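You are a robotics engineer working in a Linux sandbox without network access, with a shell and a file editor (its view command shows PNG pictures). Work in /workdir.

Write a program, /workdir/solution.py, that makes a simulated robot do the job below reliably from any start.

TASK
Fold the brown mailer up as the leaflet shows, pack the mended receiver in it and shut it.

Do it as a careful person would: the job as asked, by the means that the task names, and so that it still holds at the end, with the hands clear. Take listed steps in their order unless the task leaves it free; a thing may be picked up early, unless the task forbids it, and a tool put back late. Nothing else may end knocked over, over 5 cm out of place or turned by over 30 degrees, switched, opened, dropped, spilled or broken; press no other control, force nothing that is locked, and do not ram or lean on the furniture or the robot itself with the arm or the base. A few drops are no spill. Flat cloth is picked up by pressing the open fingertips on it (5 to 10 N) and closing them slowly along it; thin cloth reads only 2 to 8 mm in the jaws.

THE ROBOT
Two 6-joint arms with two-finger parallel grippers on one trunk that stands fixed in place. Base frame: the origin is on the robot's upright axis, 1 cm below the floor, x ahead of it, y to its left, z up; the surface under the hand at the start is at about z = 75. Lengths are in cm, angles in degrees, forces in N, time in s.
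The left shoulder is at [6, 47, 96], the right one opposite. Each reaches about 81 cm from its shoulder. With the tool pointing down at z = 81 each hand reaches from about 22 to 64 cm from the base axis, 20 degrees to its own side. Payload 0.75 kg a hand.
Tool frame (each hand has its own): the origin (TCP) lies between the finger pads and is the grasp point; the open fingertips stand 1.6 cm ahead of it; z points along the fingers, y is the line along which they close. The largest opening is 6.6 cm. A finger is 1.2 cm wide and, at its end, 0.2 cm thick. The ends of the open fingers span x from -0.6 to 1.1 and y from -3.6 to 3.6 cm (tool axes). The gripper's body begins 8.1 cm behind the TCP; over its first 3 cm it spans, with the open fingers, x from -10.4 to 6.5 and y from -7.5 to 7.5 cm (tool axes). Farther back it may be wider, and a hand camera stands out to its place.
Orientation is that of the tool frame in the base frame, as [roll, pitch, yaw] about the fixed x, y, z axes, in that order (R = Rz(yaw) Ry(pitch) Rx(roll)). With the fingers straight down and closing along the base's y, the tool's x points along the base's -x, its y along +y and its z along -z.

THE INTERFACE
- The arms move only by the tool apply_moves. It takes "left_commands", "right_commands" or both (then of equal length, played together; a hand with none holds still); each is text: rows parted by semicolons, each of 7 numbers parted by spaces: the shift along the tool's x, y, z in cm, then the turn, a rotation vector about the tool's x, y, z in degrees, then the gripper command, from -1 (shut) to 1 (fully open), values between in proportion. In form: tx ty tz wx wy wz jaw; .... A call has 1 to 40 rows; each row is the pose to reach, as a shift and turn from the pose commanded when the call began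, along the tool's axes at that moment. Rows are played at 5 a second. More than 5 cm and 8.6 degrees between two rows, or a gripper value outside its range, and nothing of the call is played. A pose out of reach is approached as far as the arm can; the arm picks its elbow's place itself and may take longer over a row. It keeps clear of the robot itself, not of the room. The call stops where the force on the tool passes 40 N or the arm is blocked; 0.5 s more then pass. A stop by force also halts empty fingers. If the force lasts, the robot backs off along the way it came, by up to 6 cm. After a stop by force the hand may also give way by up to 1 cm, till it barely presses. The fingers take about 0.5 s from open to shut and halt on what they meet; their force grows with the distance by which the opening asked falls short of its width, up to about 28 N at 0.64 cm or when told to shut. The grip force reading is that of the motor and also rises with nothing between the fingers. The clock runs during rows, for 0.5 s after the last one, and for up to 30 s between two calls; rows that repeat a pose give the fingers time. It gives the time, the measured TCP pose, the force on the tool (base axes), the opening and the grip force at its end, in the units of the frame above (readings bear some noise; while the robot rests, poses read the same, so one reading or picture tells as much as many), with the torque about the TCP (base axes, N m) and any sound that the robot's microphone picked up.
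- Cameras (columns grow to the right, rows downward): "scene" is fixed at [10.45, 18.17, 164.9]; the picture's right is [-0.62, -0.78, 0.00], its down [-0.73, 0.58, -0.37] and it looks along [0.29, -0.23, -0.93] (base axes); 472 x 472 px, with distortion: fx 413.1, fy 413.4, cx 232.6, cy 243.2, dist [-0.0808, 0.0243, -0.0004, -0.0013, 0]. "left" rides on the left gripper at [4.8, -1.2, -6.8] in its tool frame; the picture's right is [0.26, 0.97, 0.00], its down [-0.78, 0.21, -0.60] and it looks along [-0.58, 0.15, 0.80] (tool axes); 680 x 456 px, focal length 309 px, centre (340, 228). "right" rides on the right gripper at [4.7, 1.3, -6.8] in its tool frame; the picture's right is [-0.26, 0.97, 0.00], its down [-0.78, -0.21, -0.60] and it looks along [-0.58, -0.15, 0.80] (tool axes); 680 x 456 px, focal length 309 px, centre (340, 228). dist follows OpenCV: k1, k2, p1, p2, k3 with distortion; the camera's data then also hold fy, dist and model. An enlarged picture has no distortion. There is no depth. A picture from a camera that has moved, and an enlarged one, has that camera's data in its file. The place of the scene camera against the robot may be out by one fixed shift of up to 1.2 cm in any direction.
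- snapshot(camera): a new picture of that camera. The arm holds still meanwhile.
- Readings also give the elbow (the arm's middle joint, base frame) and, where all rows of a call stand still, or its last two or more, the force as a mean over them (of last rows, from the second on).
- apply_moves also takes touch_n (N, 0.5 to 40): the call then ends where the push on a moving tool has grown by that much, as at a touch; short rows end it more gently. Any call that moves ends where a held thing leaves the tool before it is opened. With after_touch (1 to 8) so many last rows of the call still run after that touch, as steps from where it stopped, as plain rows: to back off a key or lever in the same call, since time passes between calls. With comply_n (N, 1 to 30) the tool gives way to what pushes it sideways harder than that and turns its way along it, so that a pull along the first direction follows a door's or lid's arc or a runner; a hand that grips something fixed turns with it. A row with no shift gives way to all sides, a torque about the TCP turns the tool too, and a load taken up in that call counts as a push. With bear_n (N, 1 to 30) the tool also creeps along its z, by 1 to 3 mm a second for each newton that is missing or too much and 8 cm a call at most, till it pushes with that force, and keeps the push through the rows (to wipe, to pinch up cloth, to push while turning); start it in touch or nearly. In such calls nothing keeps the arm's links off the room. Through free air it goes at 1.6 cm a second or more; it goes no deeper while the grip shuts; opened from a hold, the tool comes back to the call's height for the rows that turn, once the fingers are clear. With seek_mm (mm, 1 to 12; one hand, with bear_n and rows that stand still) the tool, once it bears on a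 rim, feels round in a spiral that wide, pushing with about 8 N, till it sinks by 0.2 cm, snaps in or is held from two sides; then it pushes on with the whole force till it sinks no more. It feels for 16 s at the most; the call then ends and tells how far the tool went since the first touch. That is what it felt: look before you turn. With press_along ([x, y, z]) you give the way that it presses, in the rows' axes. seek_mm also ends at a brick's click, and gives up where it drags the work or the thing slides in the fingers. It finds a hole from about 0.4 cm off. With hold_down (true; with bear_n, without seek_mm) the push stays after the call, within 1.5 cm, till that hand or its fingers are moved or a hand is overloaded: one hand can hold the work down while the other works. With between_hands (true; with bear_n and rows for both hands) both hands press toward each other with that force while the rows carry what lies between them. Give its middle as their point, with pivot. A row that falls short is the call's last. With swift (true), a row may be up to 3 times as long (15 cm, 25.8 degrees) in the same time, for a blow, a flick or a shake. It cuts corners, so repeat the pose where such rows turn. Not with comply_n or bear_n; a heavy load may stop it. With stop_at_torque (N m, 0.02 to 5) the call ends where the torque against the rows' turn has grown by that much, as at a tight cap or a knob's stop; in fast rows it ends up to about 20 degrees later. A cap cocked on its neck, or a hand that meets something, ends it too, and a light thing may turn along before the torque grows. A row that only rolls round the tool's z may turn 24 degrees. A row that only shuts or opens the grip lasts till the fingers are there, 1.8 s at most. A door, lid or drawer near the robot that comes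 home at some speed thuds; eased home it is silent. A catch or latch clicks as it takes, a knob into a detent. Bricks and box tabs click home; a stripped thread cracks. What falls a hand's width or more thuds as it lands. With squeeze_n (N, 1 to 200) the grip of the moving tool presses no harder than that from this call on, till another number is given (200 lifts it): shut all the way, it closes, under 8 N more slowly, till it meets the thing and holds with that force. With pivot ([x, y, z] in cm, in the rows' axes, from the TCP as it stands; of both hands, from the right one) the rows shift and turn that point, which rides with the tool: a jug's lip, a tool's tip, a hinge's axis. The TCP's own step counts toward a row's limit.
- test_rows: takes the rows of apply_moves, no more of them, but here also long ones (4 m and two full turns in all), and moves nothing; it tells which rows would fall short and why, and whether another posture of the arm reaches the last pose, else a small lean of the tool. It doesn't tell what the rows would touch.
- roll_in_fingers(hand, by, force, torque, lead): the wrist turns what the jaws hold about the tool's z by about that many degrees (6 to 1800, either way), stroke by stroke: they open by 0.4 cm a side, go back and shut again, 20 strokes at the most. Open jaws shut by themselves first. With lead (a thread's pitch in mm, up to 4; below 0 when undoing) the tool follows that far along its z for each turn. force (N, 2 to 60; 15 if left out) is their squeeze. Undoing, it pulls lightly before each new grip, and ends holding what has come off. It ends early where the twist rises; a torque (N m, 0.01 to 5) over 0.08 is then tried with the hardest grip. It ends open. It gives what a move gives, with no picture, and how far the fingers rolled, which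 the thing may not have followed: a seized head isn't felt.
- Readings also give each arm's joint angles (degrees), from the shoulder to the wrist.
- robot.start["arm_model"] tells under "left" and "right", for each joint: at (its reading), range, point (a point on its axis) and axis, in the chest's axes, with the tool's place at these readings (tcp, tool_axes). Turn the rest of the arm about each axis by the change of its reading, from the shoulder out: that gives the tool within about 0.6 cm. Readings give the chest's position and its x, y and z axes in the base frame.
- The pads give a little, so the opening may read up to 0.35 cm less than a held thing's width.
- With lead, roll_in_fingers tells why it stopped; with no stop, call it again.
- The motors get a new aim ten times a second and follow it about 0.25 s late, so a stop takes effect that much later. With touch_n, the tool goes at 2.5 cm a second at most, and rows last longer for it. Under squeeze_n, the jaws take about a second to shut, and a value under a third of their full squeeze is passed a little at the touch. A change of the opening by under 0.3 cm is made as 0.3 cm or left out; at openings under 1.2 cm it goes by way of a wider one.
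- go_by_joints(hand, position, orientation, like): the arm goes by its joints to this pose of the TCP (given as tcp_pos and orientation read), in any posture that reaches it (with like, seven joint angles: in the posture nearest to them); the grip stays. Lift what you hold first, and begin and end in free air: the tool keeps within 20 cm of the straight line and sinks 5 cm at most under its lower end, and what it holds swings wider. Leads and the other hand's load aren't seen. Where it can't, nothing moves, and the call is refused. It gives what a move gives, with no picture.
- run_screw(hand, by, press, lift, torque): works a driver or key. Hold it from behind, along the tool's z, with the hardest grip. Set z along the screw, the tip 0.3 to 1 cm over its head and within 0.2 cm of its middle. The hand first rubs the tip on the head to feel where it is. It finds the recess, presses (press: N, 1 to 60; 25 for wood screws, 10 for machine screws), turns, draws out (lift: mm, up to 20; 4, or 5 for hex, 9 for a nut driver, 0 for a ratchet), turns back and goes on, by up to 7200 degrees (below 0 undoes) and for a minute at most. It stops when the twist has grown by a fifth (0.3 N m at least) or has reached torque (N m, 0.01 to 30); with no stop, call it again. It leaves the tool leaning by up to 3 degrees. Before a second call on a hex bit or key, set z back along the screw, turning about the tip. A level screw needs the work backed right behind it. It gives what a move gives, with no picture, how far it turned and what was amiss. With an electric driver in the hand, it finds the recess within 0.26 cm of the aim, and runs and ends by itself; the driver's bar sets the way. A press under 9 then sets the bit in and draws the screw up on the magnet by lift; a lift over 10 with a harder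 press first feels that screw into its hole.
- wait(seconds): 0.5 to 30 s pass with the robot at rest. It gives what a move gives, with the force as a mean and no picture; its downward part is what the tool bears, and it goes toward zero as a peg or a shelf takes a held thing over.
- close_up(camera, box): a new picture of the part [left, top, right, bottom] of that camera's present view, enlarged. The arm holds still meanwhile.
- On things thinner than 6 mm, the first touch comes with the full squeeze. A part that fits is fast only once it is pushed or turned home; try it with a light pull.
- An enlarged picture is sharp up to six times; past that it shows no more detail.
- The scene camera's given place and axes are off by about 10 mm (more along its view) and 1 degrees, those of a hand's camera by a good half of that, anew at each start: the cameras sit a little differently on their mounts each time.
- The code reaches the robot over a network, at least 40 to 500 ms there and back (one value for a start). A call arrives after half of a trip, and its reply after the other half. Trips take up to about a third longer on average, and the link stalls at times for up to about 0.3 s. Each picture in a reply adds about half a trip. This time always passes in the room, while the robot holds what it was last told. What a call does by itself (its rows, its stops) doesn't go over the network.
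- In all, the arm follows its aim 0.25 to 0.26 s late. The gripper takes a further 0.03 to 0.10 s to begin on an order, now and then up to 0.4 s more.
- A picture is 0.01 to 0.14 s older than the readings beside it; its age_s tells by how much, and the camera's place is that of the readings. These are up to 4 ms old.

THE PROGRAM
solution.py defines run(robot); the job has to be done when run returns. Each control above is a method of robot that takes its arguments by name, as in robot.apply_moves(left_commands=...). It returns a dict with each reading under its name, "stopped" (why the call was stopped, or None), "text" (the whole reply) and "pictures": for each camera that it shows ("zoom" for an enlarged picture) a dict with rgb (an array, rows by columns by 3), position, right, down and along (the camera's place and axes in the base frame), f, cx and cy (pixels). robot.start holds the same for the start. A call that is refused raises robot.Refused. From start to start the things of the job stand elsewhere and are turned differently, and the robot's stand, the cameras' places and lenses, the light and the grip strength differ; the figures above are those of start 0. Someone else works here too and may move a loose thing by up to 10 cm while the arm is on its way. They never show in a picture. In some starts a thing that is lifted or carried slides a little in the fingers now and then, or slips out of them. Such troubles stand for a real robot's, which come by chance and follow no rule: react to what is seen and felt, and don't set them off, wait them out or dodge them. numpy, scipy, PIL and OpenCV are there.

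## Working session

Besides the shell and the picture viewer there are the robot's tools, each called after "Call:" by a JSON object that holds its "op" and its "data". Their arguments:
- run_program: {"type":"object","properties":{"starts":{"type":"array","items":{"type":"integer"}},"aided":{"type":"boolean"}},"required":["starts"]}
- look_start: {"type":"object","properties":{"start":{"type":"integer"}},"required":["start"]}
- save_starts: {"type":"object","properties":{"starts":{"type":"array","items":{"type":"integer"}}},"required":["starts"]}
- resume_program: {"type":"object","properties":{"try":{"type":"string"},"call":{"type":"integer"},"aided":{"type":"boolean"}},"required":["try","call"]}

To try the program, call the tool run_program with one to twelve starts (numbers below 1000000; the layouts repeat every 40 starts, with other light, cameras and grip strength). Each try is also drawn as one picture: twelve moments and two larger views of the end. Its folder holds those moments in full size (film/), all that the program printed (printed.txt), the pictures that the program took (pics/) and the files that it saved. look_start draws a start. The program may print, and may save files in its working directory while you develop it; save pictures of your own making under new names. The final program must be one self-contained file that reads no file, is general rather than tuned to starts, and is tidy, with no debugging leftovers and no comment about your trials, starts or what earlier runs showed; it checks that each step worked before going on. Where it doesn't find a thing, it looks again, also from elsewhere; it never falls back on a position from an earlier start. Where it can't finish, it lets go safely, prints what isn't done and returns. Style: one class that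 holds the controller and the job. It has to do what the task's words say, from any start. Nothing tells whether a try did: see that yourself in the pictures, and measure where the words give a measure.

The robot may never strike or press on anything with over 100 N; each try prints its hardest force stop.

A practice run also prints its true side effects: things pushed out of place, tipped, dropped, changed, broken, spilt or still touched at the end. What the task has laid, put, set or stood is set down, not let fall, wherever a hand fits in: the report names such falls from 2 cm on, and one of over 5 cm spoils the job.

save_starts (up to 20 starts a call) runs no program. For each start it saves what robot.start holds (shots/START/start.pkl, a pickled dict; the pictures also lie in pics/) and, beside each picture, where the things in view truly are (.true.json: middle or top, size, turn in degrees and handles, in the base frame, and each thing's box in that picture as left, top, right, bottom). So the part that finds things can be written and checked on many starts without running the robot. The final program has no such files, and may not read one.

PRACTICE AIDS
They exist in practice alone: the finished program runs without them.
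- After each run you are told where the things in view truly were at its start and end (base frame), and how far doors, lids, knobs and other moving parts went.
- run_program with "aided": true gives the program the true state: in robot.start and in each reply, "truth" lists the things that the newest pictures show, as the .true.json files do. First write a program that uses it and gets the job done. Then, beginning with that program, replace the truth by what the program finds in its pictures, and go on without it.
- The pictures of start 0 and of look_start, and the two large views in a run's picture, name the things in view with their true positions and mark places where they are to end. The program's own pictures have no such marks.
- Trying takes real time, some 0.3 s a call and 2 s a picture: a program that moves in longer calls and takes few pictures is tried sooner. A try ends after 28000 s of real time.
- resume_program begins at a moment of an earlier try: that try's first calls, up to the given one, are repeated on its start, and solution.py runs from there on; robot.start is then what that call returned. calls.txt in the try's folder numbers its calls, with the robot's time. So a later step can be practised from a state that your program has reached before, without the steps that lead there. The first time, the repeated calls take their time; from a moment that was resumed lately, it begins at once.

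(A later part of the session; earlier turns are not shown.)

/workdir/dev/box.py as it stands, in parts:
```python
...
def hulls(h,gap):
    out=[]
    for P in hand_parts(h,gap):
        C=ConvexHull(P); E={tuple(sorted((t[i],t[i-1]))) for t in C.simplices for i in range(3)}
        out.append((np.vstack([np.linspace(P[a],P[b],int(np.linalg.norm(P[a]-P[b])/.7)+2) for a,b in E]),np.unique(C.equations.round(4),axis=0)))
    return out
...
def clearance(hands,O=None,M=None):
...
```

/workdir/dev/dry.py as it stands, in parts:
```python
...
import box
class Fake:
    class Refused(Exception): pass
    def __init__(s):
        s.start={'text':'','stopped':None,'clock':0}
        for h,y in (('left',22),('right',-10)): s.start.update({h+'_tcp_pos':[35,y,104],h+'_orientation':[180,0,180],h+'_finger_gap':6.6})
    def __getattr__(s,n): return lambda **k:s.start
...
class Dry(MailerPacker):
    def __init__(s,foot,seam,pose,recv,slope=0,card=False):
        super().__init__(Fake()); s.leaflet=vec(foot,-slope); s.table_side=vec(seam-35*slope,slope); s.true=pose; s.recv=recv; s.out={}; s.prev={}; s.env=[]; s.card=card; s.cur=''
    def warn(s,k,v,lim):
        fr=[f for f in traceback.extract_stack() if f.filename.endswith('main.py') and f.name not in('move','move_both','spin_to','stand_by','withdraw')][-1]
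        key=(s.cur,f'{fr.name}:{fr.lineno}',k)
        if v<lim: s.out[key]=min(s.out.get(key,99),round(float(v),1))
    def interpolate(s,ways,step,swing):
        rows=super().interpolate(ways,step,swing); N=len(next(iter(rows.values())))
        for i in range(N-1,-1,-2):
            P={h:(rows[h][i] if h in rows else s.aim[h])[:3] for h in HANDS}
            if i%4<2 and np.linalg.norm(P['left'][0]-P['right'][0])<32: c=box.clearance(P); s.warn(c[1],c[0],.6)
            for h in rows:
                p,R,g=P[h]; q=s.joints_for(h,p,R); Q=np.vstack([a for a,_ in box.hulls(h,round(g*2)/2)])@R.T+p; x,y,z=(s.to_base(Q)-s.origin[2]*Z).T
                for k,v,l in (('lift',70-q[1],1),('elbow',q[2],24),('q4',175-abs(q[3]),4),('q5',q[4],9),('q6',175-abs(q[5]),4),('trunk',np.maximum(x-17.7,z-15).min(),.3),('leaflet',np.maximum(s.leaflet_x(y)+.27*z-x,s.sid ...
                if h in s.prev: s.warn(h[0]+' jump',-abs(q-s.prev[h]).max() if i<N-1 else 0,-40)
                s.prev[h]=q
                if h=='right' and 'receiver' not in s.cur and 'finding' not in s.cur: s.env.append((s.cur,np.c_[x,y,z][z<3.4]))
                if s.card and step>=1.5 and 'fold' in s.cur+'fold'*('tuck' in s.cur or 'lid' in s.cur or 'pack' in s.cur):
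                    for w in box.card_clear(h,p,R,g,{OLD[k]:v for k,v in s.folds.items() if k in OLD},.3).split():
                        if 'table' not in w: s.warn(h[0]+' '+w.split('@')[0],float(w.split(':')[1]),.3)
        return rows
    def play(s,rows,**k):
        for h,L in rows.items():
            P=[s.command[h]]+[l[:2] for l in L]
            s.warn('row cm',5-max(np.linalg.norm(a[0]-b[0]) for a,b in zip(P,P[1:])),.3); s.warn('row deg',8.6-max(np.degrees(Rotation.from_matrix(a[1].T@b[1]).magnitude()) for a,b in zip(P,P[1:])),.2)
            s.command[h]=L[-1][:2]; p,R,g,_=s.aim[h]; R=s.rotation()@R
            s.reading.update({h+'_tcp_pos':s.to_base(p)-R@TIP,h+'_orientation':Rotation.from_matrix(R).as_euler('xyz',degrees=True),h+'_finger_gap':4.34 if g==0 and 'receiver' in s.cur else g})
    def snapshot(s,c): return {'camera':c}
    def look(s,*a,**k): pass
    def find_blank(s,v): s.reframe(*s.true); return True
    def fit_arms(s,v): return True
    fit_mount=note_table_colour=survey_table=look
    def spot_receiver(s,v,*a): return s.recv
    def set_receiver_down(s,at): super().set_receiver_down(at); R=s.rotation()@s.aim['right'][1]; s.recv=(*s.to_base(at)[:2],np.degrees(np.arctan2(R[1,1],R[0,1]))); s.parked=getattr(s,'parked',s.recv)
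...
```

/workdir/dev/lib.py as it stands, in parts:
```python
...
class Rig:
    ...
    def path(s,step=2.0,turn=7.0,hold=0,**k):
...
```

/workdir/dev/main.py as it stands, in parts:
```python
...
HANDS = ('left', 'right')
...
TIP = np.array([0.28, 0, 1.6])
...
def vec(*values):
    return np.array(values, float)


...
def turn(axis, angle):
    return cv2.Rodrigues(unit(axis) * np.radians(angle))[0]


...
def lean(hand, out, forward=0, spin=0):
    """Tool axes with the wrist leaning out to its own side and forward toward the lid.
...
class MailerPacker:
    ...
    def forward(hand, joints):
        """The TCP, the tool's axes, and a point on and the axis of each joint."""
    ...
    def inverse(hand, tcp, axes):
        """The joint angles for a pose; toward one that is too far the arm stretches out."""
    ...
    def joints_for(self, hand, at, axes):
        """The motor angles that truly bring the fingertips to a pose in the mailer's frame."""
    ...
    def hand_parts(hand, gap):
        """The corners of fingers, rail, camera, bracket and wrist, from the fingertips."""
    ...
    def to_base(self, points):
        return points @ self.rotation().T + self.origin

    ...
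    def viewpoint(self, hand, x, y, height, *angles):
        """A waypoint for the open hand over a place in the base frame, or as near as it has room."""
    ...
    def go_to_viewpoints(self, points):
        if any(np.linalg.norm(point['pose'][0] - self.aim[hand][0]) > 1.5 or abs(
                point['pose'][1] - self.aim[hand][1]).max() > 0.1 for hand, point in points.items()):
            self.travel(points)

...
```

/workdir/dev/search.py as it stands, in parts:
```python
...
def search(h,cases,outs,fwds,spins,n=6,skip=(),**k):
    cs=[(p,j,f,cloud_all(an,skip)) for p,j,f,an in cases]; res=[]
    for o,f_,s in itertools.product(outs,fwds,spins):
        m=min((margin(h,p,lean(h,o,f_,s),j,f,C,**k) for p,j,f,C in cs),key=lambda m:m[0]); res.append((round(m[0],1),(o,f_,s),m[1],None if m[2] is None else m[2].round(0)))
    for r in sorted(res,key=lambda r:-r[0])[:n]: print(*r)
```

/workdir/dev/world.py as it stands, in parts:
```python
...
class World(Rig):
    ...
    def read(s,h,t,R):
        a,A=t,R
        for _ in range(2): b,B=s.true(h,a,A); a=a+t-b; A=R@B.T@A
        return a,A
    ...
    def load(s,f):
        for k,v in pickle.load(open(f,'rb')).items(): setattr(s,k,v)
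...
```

```bash
cd /workdir && cat dev/wrap.py dev/x_probe.py dev/replay.py dev/ed.py && python3 -c "
import pickle
L=pickle.load(open('runs/101_start2/probe.pkl','rb'))
print(len(L))
for l in L[:2]: print(l[:5],l[7][:900])
"
```

```text
from main import *
import pickle,time,traceback
np.set_printoptions(precision=2,suppress=True,linewidth=200)
TRUE={'front':'front wall','back':'back wall','lid':'lid','tuck':'tuck flap'}; ABBR={'front':'FW','back':'BW','lid':'LID','tuck':'tk'}
for _h in HANDS:
    for _a,_b,_c in (('front ear','front ear','fe'),('back ear','back ear','be'),('wing','lid wing','w'),('outer','outer wall','O'),('top','wall top','T'),('inner','inner wall','I')):
        TRUE[f'{_h} {_a}']=f'{_h} {_b}'; ABBR[f'{_h} {_a}']=_h[0]+_c
class Dev(MailerPacker):
    def __init__(s,robot):
        s.T={}; s.seen=set(); s.n=0; s.rec=[]; s.last={}; s.npic=0; super().__init__(robot); s.note(robot.start); s.t0=time.time(); open('log.txt','w')
    def log(s,*a):
        with open('log.txt','a') as f: print(*a,file=f)
    def note(s,r):
        for t in r.get('truth') or []: s.T[t['name']]=t; s.seen.add(t['name'])
    def call(s,control,**k):
        if control in('apply_moves','wait'): s.seen=set()
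        s.n+=1; r=super().call(control,**k); s.note(r)
        if control=='apply_moves':
            extra=[l[:110] for l in r['text'].split('\n') if not l.startswith(('clock','left_','right_','chest','left joints','right joints','stops so far','stopped in'))]
            if extra or r['stopped'] and ('left the tool' not in r['stopped'] or s.carrying): s.log('  !!',s.n,(r['stopped'] or '')[:90],extra)
        return r
    def snapshot(s,camera):
        new=camera not in s.fresh_views; v=super().snapshot(camera)
        if new: s.npic+=1; v['pic']=s.npic; v['n']=s.n
        return v
    def tf(s,fresh=True): return {k:s.T['brown mailer '+v]['now'] for k,v in TRUE.items() if 'brown mailer '+v in (s.seen if fresh else s.T)}
    def move_both(s,ways,**k):
        super().move_both(ways,**k); t=s.tf(); ch={k:v for k,v in t.items() if abs(v-s.last.get(k,0))>2.5}; s.last.update(ch)
        fr=[f for f in traceback.extract_stack() if f.name not in('move','move_both','<dictcomp>')][-1]
        s.log('    .',s.n,fr.name,*[f"{h[0]}{(s.fingertips(h)[0]-s.aim[h][0]).round(1)}g{s.gap(h):.1f}" for h in ways if h!=k.get('resting')],*[f'{ABBR[k]}={v:.0f}' for k,v in ch.items()])
    def perr(s):
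        m=s.T.get('brown mailer')
        return f"at{np.r_[s.origin,s.yaw].round(1)}"+(f" err{np.r_[s.origin-m['centre']+[0,0,.15],s.yaw-m['yaw']].round(1)}{'' if 'brown mailer' in s.seen else '(old)'}"+(f" tilt{m['tilt']}" if m['tilt'] else '') if m else '')
    def state(s): return {k:v for k,v in s.__dict__.items() if k not in('robot','rec','panel_map','edges','rim','fresh_views','t0')}|{'reading':{k:v for k,v in s.reading.items() if k!='pictures'}}
    def record(s,kind,views,**k):
        s.rec.append(pickle.dumps(dict(kind=kind,state=s.state(),views=[{a:b for a,b in v.items() if a not in('rgb','bright','warm','clear','gain','slopes')} for v in views],**k)))
    def fit_mailer(s,views,guesses,*a):
        s.record('look',views,guesses=guesses); s.asked=sorted({n for g in guesses for n in g[0] if n in PANELS}); return super().fit_mailer(views,guesses,*a)
    def look(s,*a,**k):
        t=time.process_time(); r=super().look(*a,**k); T=s.tf()
        s.log('  look',s.n,s.perr(),*[f"{ABBR[n]}={s.folds[n]:.0f}/{T[n]:.0f}" if n in T else f"{ABBR[n]}={s.folds[n]:.0f}/?" for n in s.asked],f'{time.process_time()-t:.0f}s'); return r
    def find_blank(s,views):
        s.record('find',views); r=super().find_blank(views); s.log('  find',r,s.perr()); return r
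    def fit_arms(s,views):
        s.record('arms',views); t=time.process_time(); r=super().fit_arms(views); s.log('  arms',r,s.perr(),f'{time.process_time()-t:.0f}s'); return r
    def survey_table(s,views):
        s.record('table',views); super().survey_table(views); s.log('  table',s.leaflet,s.table_side)
    def spot_receiver(s,view,*a):
        s.record('receiver',[view]); r=super().spot_receiver(view,*a); m=s.T.get('mended receiver')
        s.log('  recv',s.n,r and np.round(r,1),m and (f"err{np.r_[np.subtract(r[:2],m['centre'][:2]),(r[2]-m['yaw']+90)%180-90].round(1)}" if r else f"true{m['centre']}"),'' if 'mended receiver' in s.seen else '(old)'); return r
    def let_go(s):
        s.log('  TROUBLE',s.n,traceback.format_exc().strip().split('\n')[-1][:150],[f.name for f in traceback.extract_tb(__import__('sys').exc_info()[2])][1:-3]); super().let_go()
    def achieve(s,name,step,*a):
        s.log(f"== {s.index} {name} n{s.n} clock{s.reading['clock']:.0f} real{time.time()-s.t0:.0f}"); pickle.dump(s.state(),open(f'step{s.index}.pkl','wb'))
        r=super().achieve(name,step,*a); s.index+=1; return r
    def steps(s): return super().steps()[s.index:s.until]
    def take_over(s):
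        if s.__dict__.pop('skip',0): return
        super().take_over()
def devrun(robot,until=None,resume=None,cls=None):
    cls=cls or Dev
    if resume:
        d=pickle.load(open(f'/workdir/runs/{resume}.pkl','rb'))
        if 'left_tcp_pos' not in robot.start: robot.start={**d['reading'],**robot.start}
    g=cls(robot); g.index=0
    if resume: g.__dict__.update(d); g.skip=1; g.npic=0
    g.until=until
    try: g.work()
    except Exception: g.log('CRASH',traceback.format_exc()[-900:]); print('CRASH')
    g.log(f"END n{g.n} clock{g.reading['clock']:.0f} real{time.time()-g.t0:.0f}",*[f'{ABBR[k]}={v:.0f}' for k,v in g.tf(False).items() if abs(v)>2]); pickle.dump(g.state(),open('end.pkl','wb')); pickle.dump(g.rec,open('rec.pkl','wb'))
class Exp(Dev):
    def rows(s,hand,poses):
        start,frame=s.command[hand]
        return ';'.join(' '.join(f'{n:.4f}' for n in (*(p-R@TIP-start)@frame,*Rotation.from_matrix(frame.T@R).as_rotvec(degrees=True),g)) for p,R,g in poses)
    def survey(s):
        s.go_to_viewpoints({'right':s.viewpoint('right',34,-40,27,0,0,0)})
        out=[]; rng=np.random.default_rng(0)
        for spin in (-90,0):
          s.go_to_viewpoints({'left':s.viewpoint('left',40,15,15,20,0,spin)})
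          for i in range(45 if spin else 20):
            o,f,y,z=rng.uniform(0,60),rng.uniform(-30,0),rng.uniform(0,32),rng.uniform(76,88)
            R=turn(Z,-90)@lean('left',o,f,spin); xs=np.arange(38,18,-.5)
            r=s.robot.test_rows(left_commands=s.rows('left',[(vec(x,y,z),R,-1) for x in xs]))
            out.append((o,f,spin,y,z,R,xs,r['text']))
        pickle.dump(out,open('probe.pkl','wb')); return True
import sys; sys.path.insert(0,'/workdir/dev'); sys.path.insert(0,'/workdir/tmp')
from wrap import *
from dry import Fake
from mont import mont
import glob,os,copy
G=MailerPacker(Fake())
def records(run,kind=None):
    d=f'/workdir/runs/{run.replace("/","_start")}'; fs=sorted(f for f in glob.glob(d+'/pics/*.png') if not os.path.basename(f).startswith('000'))
    R=[pickle.loads(r) for r in pickle.load(open(d+'/rec.pkl','rb'))]; n=pickle.load(open(d+'/end.pkl','rb'))['npic']; fs=fs[-n:]
    for r in R:
        r['run']=run; r['n']=r['state']['n']
        for v in r['views']: v['file']=fs[v['pic']-1]; assert v['camera'] in v['file']
        T=r['state']['T']; r['true']={k:T['brown mailer '+v]['now'] for k,v in TRUE.items() if 'brown mailer '+v in T}
    return [r for r in R if kind in(None,r['kind'])]
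def restore(r):
    g=copy.copy(G); g.__dict__.update(copy.deepcopy(r['state']))
    views=[g.with_colours(dict(v,rgb=cv2.imread(v['file'])[:,:,::-1].copy())) for v in r['views']]
    return g,views
def overlay(g,v,state,col=(0,255,0),im=None,crop=None):
    im=v['rgb'][:,:,::-1].copy() if im is None else im; Rs,ts=g.panel_frames(state); M=turn(Z,state['yaw']); o=vec(state['x'],state['y'],g.origin[2])
    for p,R,t in zip(PANELS.values(),Rs,ts): cv2.polylines(im,[np.int32(16*g.project(v,((p[3]+.15*Z)@R.T+t)@M.T+o))],True,col,1,cv2.LINE_AA,4)
    return im
def at(run,n,kind='look'): return [r for r in records(run,kind) if r['n']==n][-1]
import glob
def rep(a,b,n=1):
    hits=[f for f in glob.glob('/workdir/src/*.py') if a in open(f).read()]
    assert len(hits)==1,(len(hits),a[:70]); s=open(hits[0]).read(); assert n==0 or s.count(a)==n,(s.count(a),a[:70]); open(hits[0],'w').write(s.replace(a,b))
def method(name,text):
    """replace a whole method (decorator line kept)"""
    import re
    for f in glob.glob('/workdir/src/*.py'):
        s=open(f).read(); k=f'\n    def {name}('
        if k in s:
            a=s.index(k)+1; m=re.search(r'\n\n(    (def |@|# -)|\ndef )',s[a:]); b=a+m.start()+1 if m else len(s)
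            open(f,'w').write(s[:a]+text.strip('\n')+'\n'+s[b:] if text else s[:a]+s[b+1:]); return
    assert 0,name
65
(38.21770123928726, -21.906398587083892, -90, 1.31115276595823, 76.19833162634235) left hand would fall short: row 22, 23, 24, 25, 26, 27, 28, 29, 30, 31, 32, 33, 34, 35, 36, 37, 38, 39, 40 (row 22: joint 4 at its end (1 is at the shoulder); short by 0.7 cm and 1.0 degrees; no clear posture reaches the last pose from here)
(48.79621435201634, -2.6173326816683478, -90, 19.412344824549756, 84.75395873180798) left hand would fall short: row 40 (row 40: the arm would meet the robot's body; short by 0.7 cm and 0.0 degrees; no clear posture reaches the last pose from here; it does with the tool turned by [30.0, 0.0, 1.0] degrees about the base axes)
```

```bash
cd /workdir && cat > tmp/ap.py <<'E'
import sys; sys.path.insert(0,'/workdir/dev')
from main import *
import pickle,re
L=pickle.load(open('runs/101_start2/probe.pkl','rb'))
M=MailerPacker
rows=[]
for o,f,spin,y,z,R,xs,t in L:
    m=re.search(r'\(row (\d+): ([^;]*)',t)
    if not m: rows.append((spin,y,f'{spin:4d} y{y:5.1f} z{z:5.1f} o{o:3.0f} f{f:4.0f} free')); continue
    k=int(m[1])-1; x=xs[k]; p=vec(x,y,z)
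    parts=[P@R.T+p for P in M.hand_parts('left',0)]
    q=M.inverse('left',p-R@TIP,R); _,_,pts,_=M.forward('left',q)
    s=' '.join(f'{n}{P[P[:,0].argmin()].round(0)}'.replace('.','').replace('  ',' ') for n,P in zip(['f','f','rail','cam','dum','wr'],parts) if n!='f')
    rows.append((spin,y,f'{spin:4d} y{y:5.1f} z{z:5.1f} o{o:3.0f} f{f:4.0f} x{x} {m[2][-12:]} '+(s+f' W{pts[3].round(0)}' if 'body' in m[2] else '')))
for r in sorted(rows): print(r[2])
E
python3 tmp/ap.py; ./lg 100/2 5 5 | head -30; V=2 ./lg 100/5 5 5 | head -40
```

```text
 -90 y  0.3 z 80.4 o 25 f  -5 x20.0 robot's body rail[17 -1 95] cam[13 3 91] dum[24 5 97] wr[ 15  8 103] W[ 19.   9. 100.]
 -90 y  1.3 z 76.2 o 38 f -22 x27.5 he shoulder) 
 -90 y  1.4 z 85.9 o 24 f  -3 free
 -90 y  2.9 z 83.0 o 24 f -24 x19.0 robot's body rail[12 1 95] cam[ 9 5 91] dum[ 18  7 100] wr[ 7  9 103] W[ 11.  11. 101.]
 -90 y  6.4 z 87.3 o 18 f -10 free
 -90 y  7.3 z 83.5 o 23 f  -3 free
 -90 y  7.4 z 76.6 o 27 f  -6 x20.0 robot's body rail[17 6 91] cam[13 10 87] dum[24 13 93] wr[15 15 99] W[18. 17. 96.]
 -90 y  8.6 z 86.4 o 47 f -21 x19.0 he shoulder) 
 -90 y  8.8 z 84.4 o  5 f -10 free
 -90 y  9.2 z 81.0 o 49 f -13 x20.0 robot's body rail[15 13 94] cam[12 16 89] dum[23 20 95] wr[13 25 98] W[17. 25. 95.]
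 -90 y  9.6 z 81.1 o 52 f -14 x20.0 robot's body rail[15 15 94] cam[12 17 88] dum[23 21 94] wr[13 26 97] W[17. 26. 94.]
 -90 y 10.8 z 77.8 o 53 f -28 x26.0 robot's body rail[18 15 89] cam[16 17 83] dum[25 22 92] wr[15 27 92] W[20. 27. 90.]
 -90 y 11.0 z 87.9 o 53 f -15 free
 -90 y 14.2 z 87.2 o 16 f -14 free
 -90 y 15.6 z 87.7 o 23 f -17 free
 -90 y 16.0 z 81.1 o 26 f  -1 x19.0 robot's body rail[17 15 95] cam[13 19 92] dum[24 21 97] wr[ 16 24 104] W[ 19.  26. 100.]
 -90 y 16.8 z 79.7 o  8 f  -8 x19.5 robot's body rail[16 11 93] cam[12 16 90] dum[23 17 97] wr[ 13 17 103] W[ 17.  20. 101.]
 -90 y 16.9 z 85.4 o 45 f -15 free
 -90 y 18.8 z 82.6 o  7 f -21 x18.5 robot's body rail[12 13 94] cam[ 9 18 91] dum[ 18 18 100] wr[ 7 19 104] W[ 11.  21. 103.]
 -90 y 19.0 z 80.1 o 34 f -20 x21.0 robot's body rail[14 19 93] cam[11 23 88] dum[21 26 96] wr[11 29 99] W[15. 31. 97.]
 -90 y 19.4 z 84.8 o 49 f  -3 x18.5 robot's body rail[16 24 98] cam[12 26 94] dum[24 30 98] wr[ 15 35 102] W[18. 36. 99.]
 -90 y 19.7 z 76.3 o  2 f  -8 x20.5 robot's body rail[17 13 89] cam[13 18 86] dum[24 18 94] wr[14 18 99] W[18. 21. 98.]
 -90 y 20.1 z 87.1 o 22 f -27 free
 -90 y 21.5 z 83.8 o  2 f -26 free
 -90 y 22.0 z 80.7 o 41 f -10 x20.0 robot's body rail[16 24 94] cam[12 27 89] dum[23 31 96] wr[ 14 35 100] W[17. 36. 97.]
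 -90 y 22.8 z 87.2 o 25 f  -8 free
 -90 y 23.3 z 78.1 o 51 f -29 x26.5 robot's body rail[18 27 89] cam[17 30 83] dum[25 34 92] wr[15 39 93] W[20. 39. 91.]
 -90 y 24.3 z 82.2 o 43 f -30 x21.0 robot's body rail[12 26 94] cam[11 29 88] dum[19 33 98] wr[ 9 37 98] W[13. 38. 97.]
 -90 y 25.2 z 78.9 o  5 f  -5 x19.5 robot's body rail[17 19 92] cam[12 24 89] dum[24 24 96] wr[ 15 24 102] W[ 18.  27. 100.]
 -90 y 25.7 z 87.1 o 29 f -23 free
 -90 y 26.1 z 76.0 o 33 f  -2 x22.5 robot's body rail[20 26 90] cam[16 30 86] dum[28 33 91] wr[19 36 97] W[22. 38. 94.]
 -90 y 26.9 z 76.8 o 56 f -28 x26.0 robot's body rail[18 32 88] cam[16 34 82] dum[25 39 90] wr[16 44 90] W[20. 44. 89.]
 -90 y 27.1 z 77.7 o 33 f -12 x20.5 robot's body rail[16 27 92] cam[12 31 87] dum[23 34 94] wr[13 37 98] W[17. 39. 96.]
 -90 y 27.7 z 76.7 o 57 f -26 x26.0 robot's body rail[19 33 88] cam[17 35 82] dum[26 40 90] wr[16 45 90] W[21. 45. 88.]
 -90 y 28.2 z 85.7 o 19 f -25 free
 -90 y 28.4 z 78.7 o 16 f -23 x21.5 robot's body rail[15 24 91] cam[11 29 87] dum[20 30 96] wr[10 31 99] W[14. 34. 98.]
 -90 y 28.5 z 85.9 o  9 f  -1 free
 -90 y 29.6 z 85.0 o 40 f  -1 free
 -90 y 29.7 z 87.6 o  7 f  -8 free
 -90 y 29.9 z 80.3 o 29 f  -3 x20.0 robot's body rail[17 29 95] cam[13 33 91] dum[25 36 96] wr[ 16 39 102] W[19. 40. 99.]
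 -90 y 30.4 z 81.5 o 37 f  -0 x20.0 robot's body rail[18 32 96] cam[14 35 92] dum[26 38 96] wr[ 17 42 102] W[20. 43. 99.]
 -90 y 30.7 z 80.4 o 49 f -11 x20.5 robot's body rail[16 35 94] cam[13 37 88] dum[24 42 94] wr[14 46 97] W[18. 47. 94.]
 -90 y 30.9 z 82.7 o 21 f -17 x18.5 robot's body rail[13 28 96] cam[ 9 32 92] dum[ 19 34 100] wr[ 9 36 104] W[ 13.  38. 102.]
 -90 y 31.4 z 87.5 o  1 f  -4 free
 -90 y 31.9 z 87.8 o 37 f -18 free
   0 y  2.4 z 76.8 o 55 f -26 x32.5 he shoulder) 
   0 y  2.8 z 80.7 o  4 f  -8 x23.0 robot's body rail[14 0 92] cam[19 7 91] dum[18 -7 98] wr[ 17  1 104] W[ 20.   4. 102.]
   0 y  3.0 z 82.9 o 30 f  -6 x21.5 robot's body rail[13 6 95] cam[18 12 90] dum[ 18  2 103] wr[ 16 12 105] W[ 19.  14. 102.]
   0 y  4.5 z 84.0 o 52 f -23 x24.5 he shoulder) 
   0 y  5.7 z 80.7 o 30 f  -8 x23.5 robot's body rail[15 8 92] cam[20 14 88] dum[ 19  4 100] wr[18 20 99] W[21. 16. 99.]
   0 y  6.2 z 82.3 o 34 f -13 x22.5 robot's body rail[13 9 93] cam[18 15 89] dum[ 17  6 102] wr[ 15 16 103] W[ 19.  18. 100.]
   0 y 12.2 z 79.9 o  4 f  -5 x23.0 robot's body rail[14 15 91] cam[20 17 90] dum[19 2 97] wr[ 18 11 103] W[ 21.  13. 101.]
   0 y 12.7 z 86.9 o 43 f -25 x24.5 he shoulder) 
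   0 y 15.5 z 81.1 o 60 f  -7 x23.5 robot's body rail[15 27 86] cam[20 27 83] dum[20 24 99] wr[19 34 96] W[22. 34. 92.]
   0 y 15.6 z 87.9 o 12 f  -6 free
   0 y 15.9 z 78.0 o 52 f -11 x26.0 robot's body rail[17 23 88] cam[22 27 81] dum[22 22 97] wr[20 36 90] W[23. 33. 91.]
   0 y 21.0 z 87.0 o 49 f -12 free
   0 y 21.5 z 78.3 o 19 f -24 x28.0 robot's body rail[16 21 87] cam[21 28 86] dum[19 16 96] wr[16 25 99] W[20. 28. 97.]
   0 y 22.7 z 85.5 o 53 f -27 x22.0 he shoulder) 
   0 y 22.7 z 81.5 o 40 f -20 x24.5 he shoulder) 
   0 y 25.6 z 81.8 o 11 f  -1 x21.5 robot's body rail[14 25 94] cam[19 32 92] dum[ 19 18 100] wr[ 18 27 106] W[ 21.  29. 103.]
   0 y 29.2 z 85.2 o 52 f -16 x19.0 robot's body rail[ 9 36 95] cam[15 40 88] dum[ 14 35 104] wr[ 12 45 102] W[15. 46. 98.]
   0 y 30.8 z 76.9 o 35 f -12 x26.5 robot's body rail[17 38 85] cam[22 40 83] dum[21 31 96] wr[20 41 97] W[23. 43. 95.]
   0 y 31.3 z 83.1 o  0 f  -7 x21.0 robot's body rail[12 28 95] cam[17 35 94] dum[17 20 99] wr[ 15 28 106] W[ 18.  31. 104.]
   0 y 31.4 z 82.9 o 31 f -27 x23.5 robot's body rail[12 37 89] cam[17 39 89] dum[ 15 29 101] wr[ 11 39 102] W[ 15.  41. 100.]
#### runs/100_start2
== 5 folding the left ears n201 clock464 real393
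 look 201 at[36.5 4 74.1 -92.8] err[.2 -.4 -.3 .2] FW=72/? 1s
 look 205 at[36.2 4 74.1 -92.8] err[0 -.5 -.3 -.8] BW=87/86 lbe=-14/? lfe=-19/-20 LID=6/7 1s
 !! 210 ["left hand out of reach, approached as far as the arm can: row 10 (row 10: the arm would meet the robot's body;"]
 TROUBLE 212 RuntimeError: a pose was out of reach ['fold_ears', 'fold_ear', 'move']
 !! 215 ["left hand out of reach, approached as far as the arm can: row 4 (row 4: the arm would meet the robot's body; s"]
END n217 clock505 real437 FW=90 BW=80 LID=7 lfe=-20 lbe=85 lw=3 rfe=-20 rbe=-13
#### runs/100_start5
== 5 folding the left ears n184 clock425 real345
 look 184 at[31.5 11.1 73 -93.4] err[.1 -.1 0 .6] FW=70/? 1s
  185 hold_front r[-.1 .2 .1]g6.0
  186 hold_front r[-.1 0 .1]g6.0
  187 hold_front r[0 -.2 .2]g0.2 FW=96 BW=85
  188 carry r[-.2 0 .3]g0.2
  189 carry r[.1 -.4 .2]g0.2
 look 190 at[35 12 73 -89.2] err[.1 .1 0 .8] BW=86/84 lbe=-14/? lfe=-18/-17 LID=5/8 1s
  191 fold_ear l[0 0 .1]g0.0
  192 fold_ear l[0 0 .1]g0.0 BW=78 lbe=150
  194 fold_ear l[0 -.1 0]g0.0 lbe=86
 !! 195 ["left hand out of reach, approached as far as the arm can: row 10 (row 10: the arm would meet the robot's body;"]
 TROUBLE 197 RuntimeError: a pose was out of reach ['fold_ears', 'fold_ear', 'move']
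 !! 200 ["left hand out of reach, approached as far as the arm can: row 4 (row 4: the arm would meet the robot's body; s"]
END n202 clock471 real395 FW=97 BW=78 LID=8 lfe=-17 lbe=86 lw=3 rfe=-17 rbe=-14
```

```bash
cd /workdir && cat > tmp/ap2.py <<'E'
import sys; sys.path.insert(0,'/workdir/dev')
from main import *
import pickle,re,box
L=pickle.load(open('runs/101_start2/probe.pkl','rb'))
M=MailerPacker
D=[]
for o,f,spin,y,z,R,xs,t in L:
    m=re.search(r'\(row (\d+): ([^;]*)',t)
    if m and 'body' in m[2]: D.append((xs[int(m[1])-1]+.6,y,z,R,1))
    elif not m: D.append((19,y,z,R,0))
H=[a for a,_ in box.hulls('left',0)]
def dist(P,a,b):
    d=np.c_[P[:,0]-a,P[:,2]-b]; return np.linalg.norm(np.maximum(d,0),axis=1)+np.minimum(d.max(1),0)
def res(v,full=False):
    out=[]
    for x,y,z,R,hit in D:
        ds=[dist(P@R.T+[x,y,z],v[0],v[1]).min()-r for P,r in zip(H,[v[2],v[2],v[3],v[4],v[3],v[5]])]
        d=min(ds); out.append((d,np.argmin(ds),hit) if full else d if hit else min(d,0))
    return out if full else np.r_[out,.02*(v[2:]-1)]
for s in ([16,83,1,1,1,1],[14,82,3,3,3,3],[15,80,3,3,3,5]):
    f=least_squares(res,s); print(f.x.round(1),np.abs(f.fun).max().round(2),f.fun.std().round(2))
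print([(round(d,1),int(k)) for d,k,h in res(f.x,1) if h])
E
python3 tmp/ap2.py
```

```text
[21.2 88.8 -3.2 -3.4 -4.5 -2.6] 2.32 0.71
[13.4 82.   5.2  5.4  3.   1. ] 2.41 0.82
[22.5 89.2 -4.3 -4.8 -5.6 -3.7] 2.24 0.7
[(np.float64(0.1), 0), (np.float64(-0.3), 3), (np.float64(0.2), 3), (np.float64(-0.9), 0), (np.float64(-0.7), 0), (np.float64(-0.7), 0), (np.float64(-0.3), 0), (np.float64(-0.8), 0), (np.float64(-0.7), 1), (np.float64(-0.2), 3), (np.float64(-0.8), 1), (np.float64(-0.5), 0), (np.float64(-0.5), 0), (np.float64(0.1), 0), (np.float64(-0.5), 1), (np.float64(-0.6), 0), (np.float64(0.1), 3), (np.float64(-0.7), 0), (np.float64(-1.0), 1), (np.float64(-0.9), 0), (np.float64(-0.8), 0), (np.float64(-0.3), 0), (np.float64(-0.9), 1), (np.float64(-0.3), 0), (np.float64(0.3), 3), (np.float64(1.0), 1), (np.float64(0.9), 1), (np.float64(1.4), 1), (np.float64(-0.1), 2), (np.float64(-0.0), 2), (np.float64(2.2), 1), (np.float64(1.8), 1), (np.float64(0.4), 1), (np.float64(-0.0), 2), (np.float64(1.3), 1), (np.float64(1.6), 1), (np.float64(2.1), 1), (np.float64(-0.1), 2)]
```

```bash
cd /workdir && cat >> tmp/ap2.py <<'E'
print('two boxes')
PP=[([P@R.T+[x,y,z] for P in H],hit) for x,y,z,R,hit in D]
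def res(v,full=False):
    out=[]
    for Ps,hit in PP:
        ds=[min(dist(P,v[0],v[1]).min(),dist(P,v[2],v[3]).min())-v[4] for P in Ps]
        d=min(ds); out.append((d,np.argmin(ds),hit) if full else d if hit else min(d,0))
    return out if full else np.r_[out,.02*(v[4]-2)]
rng=np.random.default_rng(0); best=[]
for i in range(25):
    f=least_squares(res,[rng.uniform(15,19),rng.uniform(76,84),rng.uniform(5,14),rng.uniform(82,95),rng.uniform(1,4)],max_nfev=30); best.append((f.cost,i,f))
for c,_,f in sorted(best)[:3]: print(f.x.round(1),np.abs(f.fun).max().round(2),f.fun.std().round(2))
print([(float(round(d,1)),int(k)) for d,k,h in res(sorted(best)[0][2].x,1) if h])
Ls=pickle.load(open('dev/layouts.pkl','rb'))
print(sorted((round(r['centre'][0]),round(r['centre'][1]),n) for n,m,r in Ls if r))
E
python3 tmp/ap2.py | tail -6
```

```text
[(np.float64(0.1), 0), (np.float64(-0.3), 3), (np.float64(0.2), 3), (np.float64(-0.9), 0), (np.float64(-0.7), 0), (np.float64(-0.7), 0), (np.float64(-0.3), 0), (np.float64(-0.8), 0), (np.float64(-0.7), 1), (np.float64(-0.2), 3), (np.float64(-0.8), 1), (np.float64(-0.5), 0), (np.float64(-0.5), 0), (np.float64(0.1), 0), (np.float64(-0.5), 1), (np.float64(-0.6), 0), (np.float64(0.1), 3), (np.float64(-0.7), 0), (np.float64(-1.0), 1), (np.float64(-0.9), 0), (np.float64(-0.8), 0), (np.float64(-0.3), 0), (np.float64(-0.9), 1), (np.float64(-0.3), 0), (np.float64(0.3), 3), (np.float64(1.0), 1), (np.float64(0.9), 1), (np.float64(1.4), 1), (np.float64(-0.1), 2), (np.float64(-0.0), 2), (np.float64(2.2), 1), (np.float64(1.8), 1), (np.float64(0.4), 1), (np.float64(-0.0), 2), (np.float64(1.3), 1), (np.float64(1.6), 1), (np.float64(2.1), 1), (np.float64(-0.1), 2)]
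two boxes
[19.9 86.7 15.6 91.2 -2.4] 2.04 0.73
[19.6 86.3 15.3 90.9 -2. ] 2.03 0.73
[19.9 86.6 15.5 91.2 -2.3] 2.03 0.73
[(0.7, 0), (-0.9, 3), (-0.4, 3), (-0.7, 3), (-0.4, 3), (-0.7, 3), (0.4, 0), (-1.1, 3), (-0.2, 3), (-0.7, 3), (-0.6, 3), (-1.0, 3), (-0.1, 3), (0.8, 0), (-0.3, 3), (-1.6, 3), (-0.5, 3), (-0.1, 3), (-1.2, 3), (-0.5, 3), (-0.7, 3), (-0.0, 3), (-0.6, 3), (0.3, 3), (-0.3, 3), (0.5, 2), (-0.5, 2), (2.0, 1), (0.1, 2), (0.1, 2), (2.0, 2), (1.4, 2), (0.0, 2), (0.1, 2), (0.9, 2), (2.0, 2), (1.9, 2), (-0.0, 2)]Traceback (most recent call last):
  File "/workdir/tmp/ap2.py", line 37, in <module>
    print(sorted((round(r['centre'][0]),round(r['centre'][1]),n) for n,m,r in Ls if r))
          ~~~~~~^^^^^^^^^^^^^^^^^^^^^^^^^^^^^^^^^^^^^^^^^^^^^^^^^^^^^^^^^^^^^^^^^^^^^^
  File "/workdir/tmp/ap2.py", line 37, in <genexpr>
    print(sorted((round(r['centre'][0]),round(r['centre'][1]),n) for n,m,r in Ls if r))
                        ~^^^^^^^^^^
TypeError: tuple indices must be integers or slices, not str
```

```bash
cd /workdir && python3 - <<'E'
import pickle,glob,numpy as np
Ls=pickle.load(open('dev/layouts.pkl','rb'))
print(Ls[0]); print(sorted({(round(r[0]),round(r[1]),n%40) for n,m,r in Ls if r}))
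E={}
for f in sorted(glob.glob('runs/*/step3.pkl')):
    d=pickle.load(open(f,'rb')); E[f.split('start')[1].split('/')[0]]=(f,d['arm_errors'])
print({k:v[0][5:8] for k,v in E.items()})
pickle.dump({int(k):v[1] for k,v in E.items()},open('dev/errs.pkl','wb'))
E
python3 - <<'E'
s=open('/workdir/dev/dry.py').read()
s=s.replace("""            if i%4<2 and np.linalg.norm(P['left'][0]-P['right'][0])<32: c=box.clearance(P); s.warn(c[1],c[0],.6)
""","")
s=s.replace("""('lift',70-q[1],1),('elbow',q[2],24),('q4',175-abs(q[3]),4),('q5',q[4],9),('q6',175-abs(q[5]),4),('trunk',np.maximum(x-17.7,z-15).min(),.3),""","")
s=s.replace("""    def play(s,rows,**k):
""","""    def play(s,rows,**k):
        N=len(next(iter(rows.values())))
        for i in range(N-1,-1,-2):
            C={h:rows[h][i] if h in rows else (*s.command[h],s.aim[h][2]) for h in HANDS}
            P={h:(t+R@TIP-s.origin[2]*Z+9*Z,R,g) for h,(t,R,g) in C.items()}
            if i%4<2 and np.linalg.norm(P['left'][0]-P['right'][0])<32: c=box.clearance(P); s.warn(c[1],c[0],HH)
            for h in rows:
                t,R,g=C[h]; q=s.inverse(h,t,R); d=99
                for (Q,_),r in zip(box.hulls(h,round(g*2)/2),(5.2,5.2,5.4,3,5.4,1)):
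                    Q=Q@R.T+t+R@TIP; d=min(d,np.hypot(np.maximum(Q[:,0]-13.4,0),np.maximum(Q[:,2]-82,0)).min()-r)
                for k_,v,l in (('lift',70-q[1],1),('elbow',q[2],22),('q4',175-abs(q[3]),4),('q5',q[4],7),('q6',175-abs(q[5]),4),('body',d,2)): s.warn(h[0]+' '+k_,v,l)
""")
s=s.replace("def __init__(s,foot,seam,pose,recv,slope=0,card=False):\n        super().__init__(Fake());","def __init__(s,foot,seam,pose,recv,slope=0,errs=None,card=False):\n        super().__init__(Fake()); s.arm_errors=pickle.load(open('/workdir/dev/errs.pkl','rb')).get(errs,s.arm_errors);")
s=s.replace("class Fake:","HH=2.5\nclass Fake:")
s=s.replace("""            s.reading.update({h+'_tcp_pos':s.to_base(p)-R@TIP,""","""            t,R=s.forward(h,s.joints_for(h,*s.aim[h][:2]))
            s.reading.update({h+'_tcp_pos':t,""")
open('/workdir/dev/dry.py','w').write(s)
E
for n in 20 33 3 12 16; do ./lg 100/$n 3 3 | sed -n '3,6p' | cut -c1-150;./lg 100/$n 0 0 | grep table; done; nproc
```

```text
(0, (34.0, 9.1, -118.0), (32.1, -18.1, -156.0))
[(29, -19, 5), (31, -33, 36), (31, -17, 6), (32, -18, 0), (32, -17, 39), (32, -14, 11), (33, -17, 18), (34, -11, 9), (35, -26, 17), (35, -17, 10), (36, -33, 16), (38, -20, 32), (38, -13, 25), (38, -10, 1), (39, -11, 7), (40, -16, 14), (42, -16, 30), (43, -19, 22), (43, -8, 29), (44, -16, 35), (44, -12, 27), (44, -10, 37), (45, -18, 24), (46, -10, 31), (46, -6, 34), (47, -15, 3), (48, -16, 2), (49, -18, 13), (49, -4, 12), (49, -2, 8), (50, -17, 19), (50, -10, 4), (51, -25, 28), (52, -14, 15), (52, -12, 23), (52, -8, 33), (53, -17, 38), (54, -22, 26), (54, -19, 21), (57, -18, 20)]
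{'3': '095', '1': '097', '8': '097', '12': '100', '16': '100', '2': '100', '5': '100', '20': '100', '33': '100'}
 look 87 at[38.7 7.4 73.2 -89.4] err[-.3 0 -.3 -.4] FW=-5/0 1s
 look 90 at[38.8 7.2 73.2 -89.4] err[-.1 -.2 -.3 -.4] 0s
 !! 92 ['right hand out of reach, approached as far as the arm can: row 9 (row 9: the arm would meet the other arm; sho']
 TROUBLE 94 RuntimeError: a pose was out of reach ['fold_front_wall', 'crack_front_wall', 'move']
 table [66.47 .12] [-22.1 -.09]
 look 92 at[38.5 7.2 73.7 -89.2] err[.7 -.1 -.1 -.2] FW=-4/0 1s
 look 95 at[38.4 7 73.7 -89.2] err[.7 -.2 -.1 -.2] 0s
 !! 97 ['left hand out of reach, approached as far as the arm can: row 8 (row 8: the arm would meet the other arm; shor']
 TROUBLE 99 RuntimeError: a pose was out of reach ['fold_front_wall', 'crack_front_wall', 'move']
 table [67.81 -.12] [-33.39 .11]
 look 96 at[35.4 7.7 74.6 -121.7] err[.3 0 -.1 -.7] FW=-1/0 1s
 look 99 at[35.4 7.7 74.6 -121.7] err[.3 0 -.1 -.7] 0s
 look 110 at[35.7 7.7 74.6 -122.1] err[.3 .1 -.1 -.1] FW=12/13 1s
 look 113 at[35.7 7.7 74.6 -122.1] err[.3 .1 -.1 -.1] 0s
 table [59.67 -.03] [-23.9 .09]
 look 86 at[37 6.3 74.7 -112.2] err[-.5 .2 -.3 -.2] FW=-3/0 1s
 look 89 at[37 6 74.7 -112.2] err[-.5 -.1 -.3 -.2] 0s
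 look 100 at[37.2 6.3 74.7 -112.2] err[-.3 .1 -.3 -.2] FW=10/13 1s
 look 103 at[37.2 6.3 74.7 -112.2] err[-.4 0 -.3 -.2] 0s
 table [62.84 .05] [-37.29 -.03]
2ls: cannot access 'runs/100/3_*': No such file or directory
awk: fatal: cannot open file `/log.txt' for reading: No such file or directory
ls: cannot access 'runs/100/3_*': No such file or directory
awk: fatal: cannot open file `/log.txt' for reading: No such file or directory
```

```bash
cd /workdir && ./build dev "" && time python3 dev/dry.py "66.5,-25,(32,10,-80),(45,-10,30),-.09,20" && python3 dev/dry.py "67.8,-29.5,(32,10,-80),(45,-10,30),.11,33"
```

```text
Traceback (most recent call last):
  File "/workdir/dev/dry.py", line 81, in <module>
    g=Dry(*eval(sys.argv[1])); g.work(); print('laid',g.laid,'parked',np.round(g.parked),g.near_parked())
                               ~~~~~~^^
  File "/workdir/dev/main.py", line 1516, in work
    while remaining and self.achieve(*remaining[0]):
                        ~~~~~~~~~~~~^^^^^^^^^^^^^^^
  File "/workdir/dev/dry.py", line 73, in achieve
    def achieve(s,name,*a): s.cur=name; return super().achieve(name,*a)
                                               ~~~~~~~~~~~~~~~^^^^^^^^^
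  File "/workdir/dev/main.py", line 1489, in achieve
    if step(*arguments):
       ~~~~^^^^^^^^^^^^
  File "/workdir/dev/main.py", line 918, in survey
    views = self.overview()
  File "/workdir/dev/main.py", line 901, in overview
    self.go_to_viewpoints({hand: self.viewpoint(hand, x, 3 - 30 * side, 27, 0, 0, spin)
    ~~~~~~~~~~~~~~~~~~~~~^^^^^^^^^^^^^^^^^^^^^^^^^^^^^^^^^^^^^^^^^^^^^^^^^^^^^^^^^^^^^^
  File "/workdir/dev/main.py", line 438, in go_to_viewpoints
    self.travel(points)
    ~~~~~~~~~~~^^^^^^^^
  File "/workdir/dev/main.py", line 420, in travel
    self.move_both(ways, step=2.8, swing=7.3, dwell=3)
    ~~~~~~~~~~~~~~^^^^^^^^^^^^^^^^^^^^^^^^^^^^^^^^^^^^
  File "/workdir/dev/dry.py", line 60, in move_both
    super().move_both(ways,**k)
    ~~~~~~~~~~~~~~~~~^^^^^^^^^^
  File "/workdir/dev/main.py", line 396, in move_both
    self.play(commands, **options)
    ~~~~~~~~~^^^^^^^^^^^^^^^^^^^^^
  File "/workdir/dev/dry.py", line 49, in play
    t,R=s.forward(h,s.joints_for(h,*s.aim[h][:2]))
    ^^^
ValueError: too many values to unpack (expected 2)

real	0m0.408s
user	0m0.543s
sys	0m0.049s
```

```bash
cd /workdir && sed -i 's/t,R=s.forward(h,s.joints_for(h,\*s.aim\[h\]\[:2\]))/t,R=s.forward(h,s.joints_for(h,*s.aim[h][:2]))[:2]/' dev/dry.py && time python3 dev/dry.py "66.5,-25,(32,10,-80),(45,-10,30),-.09,20" && python3 dev/dry.py "67.8,-29.5,(32,10,-80),(45,-10,30),.11,33"
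```

```text
The receiver is packed and the mailer is shut.
laid [ 38.5   7.  -90. ] parked [ 56. -21. -95.] {}
front wall crack_front_wall:1142 right dummy/rail 1.2
front wall crack_front_wall:1143 left rail/dummy -1.9; right dummy/rail 1.1
front wall crack_front_wall:1144 left rail/dummy -2.1; right dummy/rail -1.3
front wall crack_front_wall:1145 right dummy/rail 1.7; left f+/dummy -1.0
front wall bend_front_wall:1152 l body 2.0
front wall bend_front_wall:1153 left f+/dummy 1.4; right dummy/rail 1.7; left rail/dummy 1.9
front wall bend_front_wall:1154 left dummy/dummy 1.6; left f+/dummy 1.6
right side wall roll_side_wall:1330 right rail/dummy 2.1
right side wall latch_side_wall:1345 left dummy/rail 1.1; right rail/dummy 1.6
right side wall latch_side_wall:1346 right rail/dummy 0.4
right side wall latch_side_wall:1349 left dummy/rail 1.4; right rail/dummy 1.7
right side wall latch_side_wall:1350 left dummy/rail 0.3; right rail/dummy 0.8
right side wall latch_side_wall:1352 left dummy/rail 0.8
right side wall latch_side_wall:1353 right rail/dummy 1.0
right side wall latch_side_wall:1354 left dummy/rail 0.5; right rail/dummy 1.4
left side wall roll_side_wall:1330 left rail/dummy 2.4
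left side wall latch_side_wall:1345 right dummy/rail 1.0; left rail/dummy 1.7
left side wall latch_side_wall:1346 left rail/dummy 1.2; right dummy/rail 0.7
left side wall latch_side_wall:1349 left rail/dummy 1.4
left side wall latch_side_wall:1350 right dummy/rail 0.8; left rail/dummy 0.9
left side wall latch_side_wall:1352 right dummy/rail 0.8
left side wall latch_side_wall:1353 left rail/dummy 1.0
left side wall latch_side_wall:1354 right dummy/rail 0.6; left rail/dummy 1.5
receiver receiver_inside:1075 left dummy/dummy 1.4
lid press_lid:1460 right dummy/rail 2.1
lid travel:420 left rail/dummy 1.9
The receiver is packed and the mailer is shut.
laid [ 38.5   7.  -90. ] parked [ 56. -22. -95.] {}
front wall crack_front_wall:1142 left rail/dummy -0.8
front wall crack_front_wall:1143 left rail/dummy -1.9; right dummy/rail -0.8
front wall crack_front_wall:1144 left f-/dummy -1.7; left rail/dummy -2.0
front wall crack_front_wall:1145 left f+/dummy 0.8; left rail/dummy -1.2
front wall fold_front_wall:1170 left f+/dummy 2.0
front wall bend_front_wall:1152 l body 2.0; left rail/dummy 1.2; left f+/dummy 1.7
front wall bend_front_wall:1153 left f+/dummy 0.6; left rail/dummy 0.8
front wall bend_front_wall:1154 right dummy/dummy 1.9; left dummy/dummy 1.2; left f+/dummy 0.9
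right ears fold_ear:1267 r body 1.1
right side wall roll_side_wall:1330 right rail/dummy 1.4
right side wall latch_side_wall:1345 right rail/dummy 0.7
right side wall latch_side_wall:1346 right rail/dummy -0.1
right side wall latch_side_wall:1349 left dummy/rail 1.0; right rail/dummy 1.1
right side wall latch_side_wall:1350 left dummy/rail -0.1; right rail/dummy -0.1
right side wall latch_side_wall:1352 left dummy/rail 0.6
right side wall latch_side_wall:1353 left dummy/rail 0.7; right rail/dummy 0.2
right side wall latch_side_wall:1354 left dummy/rail 0.2
left side wall roll_side_wall:1330 left rail/dummy 1.7
left side wall latch_side_wall:1345 right dummy/rail 1.4; left rail/dummy 1.3
left side wall latch_side_wall:1346 left rail/dummy 1.1; right dummy/rail 1.0
left side wall latch_side_wall:1349 right dummy/rail 1.6
left side wall latch_side_wall:1350 right dummy/rail 1.2; left rail/dummy 0.4
left side wall latch_side_wall:1352 right dummy/rail 0.6
left side wall latch_side_wall:1353 left rail/dummy 0.9
left side wall latch_side_wall:1354 right dummy/rail 0.3; left rail/dummy 1.2
receiver receiver_inside:1075 left dummy/dummy 1.2
receiver pack_receiver:1068 r body 1.4
lid travel:420 left body/dummy 1.8; left rail/dummy 1.6
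lid press_lid:1459 right dummy/body 2.1; left body/dummy 2.1
lid press_lid:1460 left rail/dummy 1.6; right dummy/body 2.2
real	0m6.829s
user	0m6.981s
sys	0m0.048s
```

```bash
cd /workdir && cat > dev/x_probe.py <<'E'
class Exp(Dev):
    def rows(s,hand,poses):
        start,frame=s.command[hand]
        return ';'.join(' '.join(f'{n:.4f}' for n in (*(p-R@TIP-start)@frame,*Rotation.from_matrix(frame.T@R).as_rotvec(degrees=True),g)) for p,R,g in poses)
    def survey(s):
        out=[]; rng=np.random.default_rng(0)
        for sl,sr,n in ((0,0,90),(0,-90,70),(-90,0,70),(-90,-90,15)):
          s.go_to_viewpoints({'right':s.viewpoint('right',36,-22,15,20,0,sr),'left':s.viewpoint('left',36,26,15,20,0,sl)})
          for i in range(n):
            ol,orr=rng.permutation([rng.uniform(-8,15),rng.uniform(0,45)]); fl,fr=rng.uniform(-22,10,2)
            Rl,Rr=turn(Z,-90)@lean('left',ol,fl,sl),turn(Z,-90)@lean('right',orr,fr,sr)
            dx,dz=rng.uniform(-10,10),rng.uniform(-6,6); ds=np.r_[np.arange(24,6,-1.),np.arange(6,-4.9,-.5)]
            gl,gr=rng.choice([-1,1],2)
            A=[(vec(38+dx/2,d/2,80+dz/2),Rl,gl) for d in ds]; B=[(vec(38-dx/2,-d/2,80-dz/2),Rr,gr) for d in ds]
            r=s.robot.test_rows(left_commands=s.rows('left',A),right_commands=s.rows('right',B))
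            out.append((A,B,r['text']))
        pickle.dump(out,open('probe.pkl','wb')); return True
E
./build dev "until=1,cls=Exp" dev/x_probe.py
```

```text
(no output)
```

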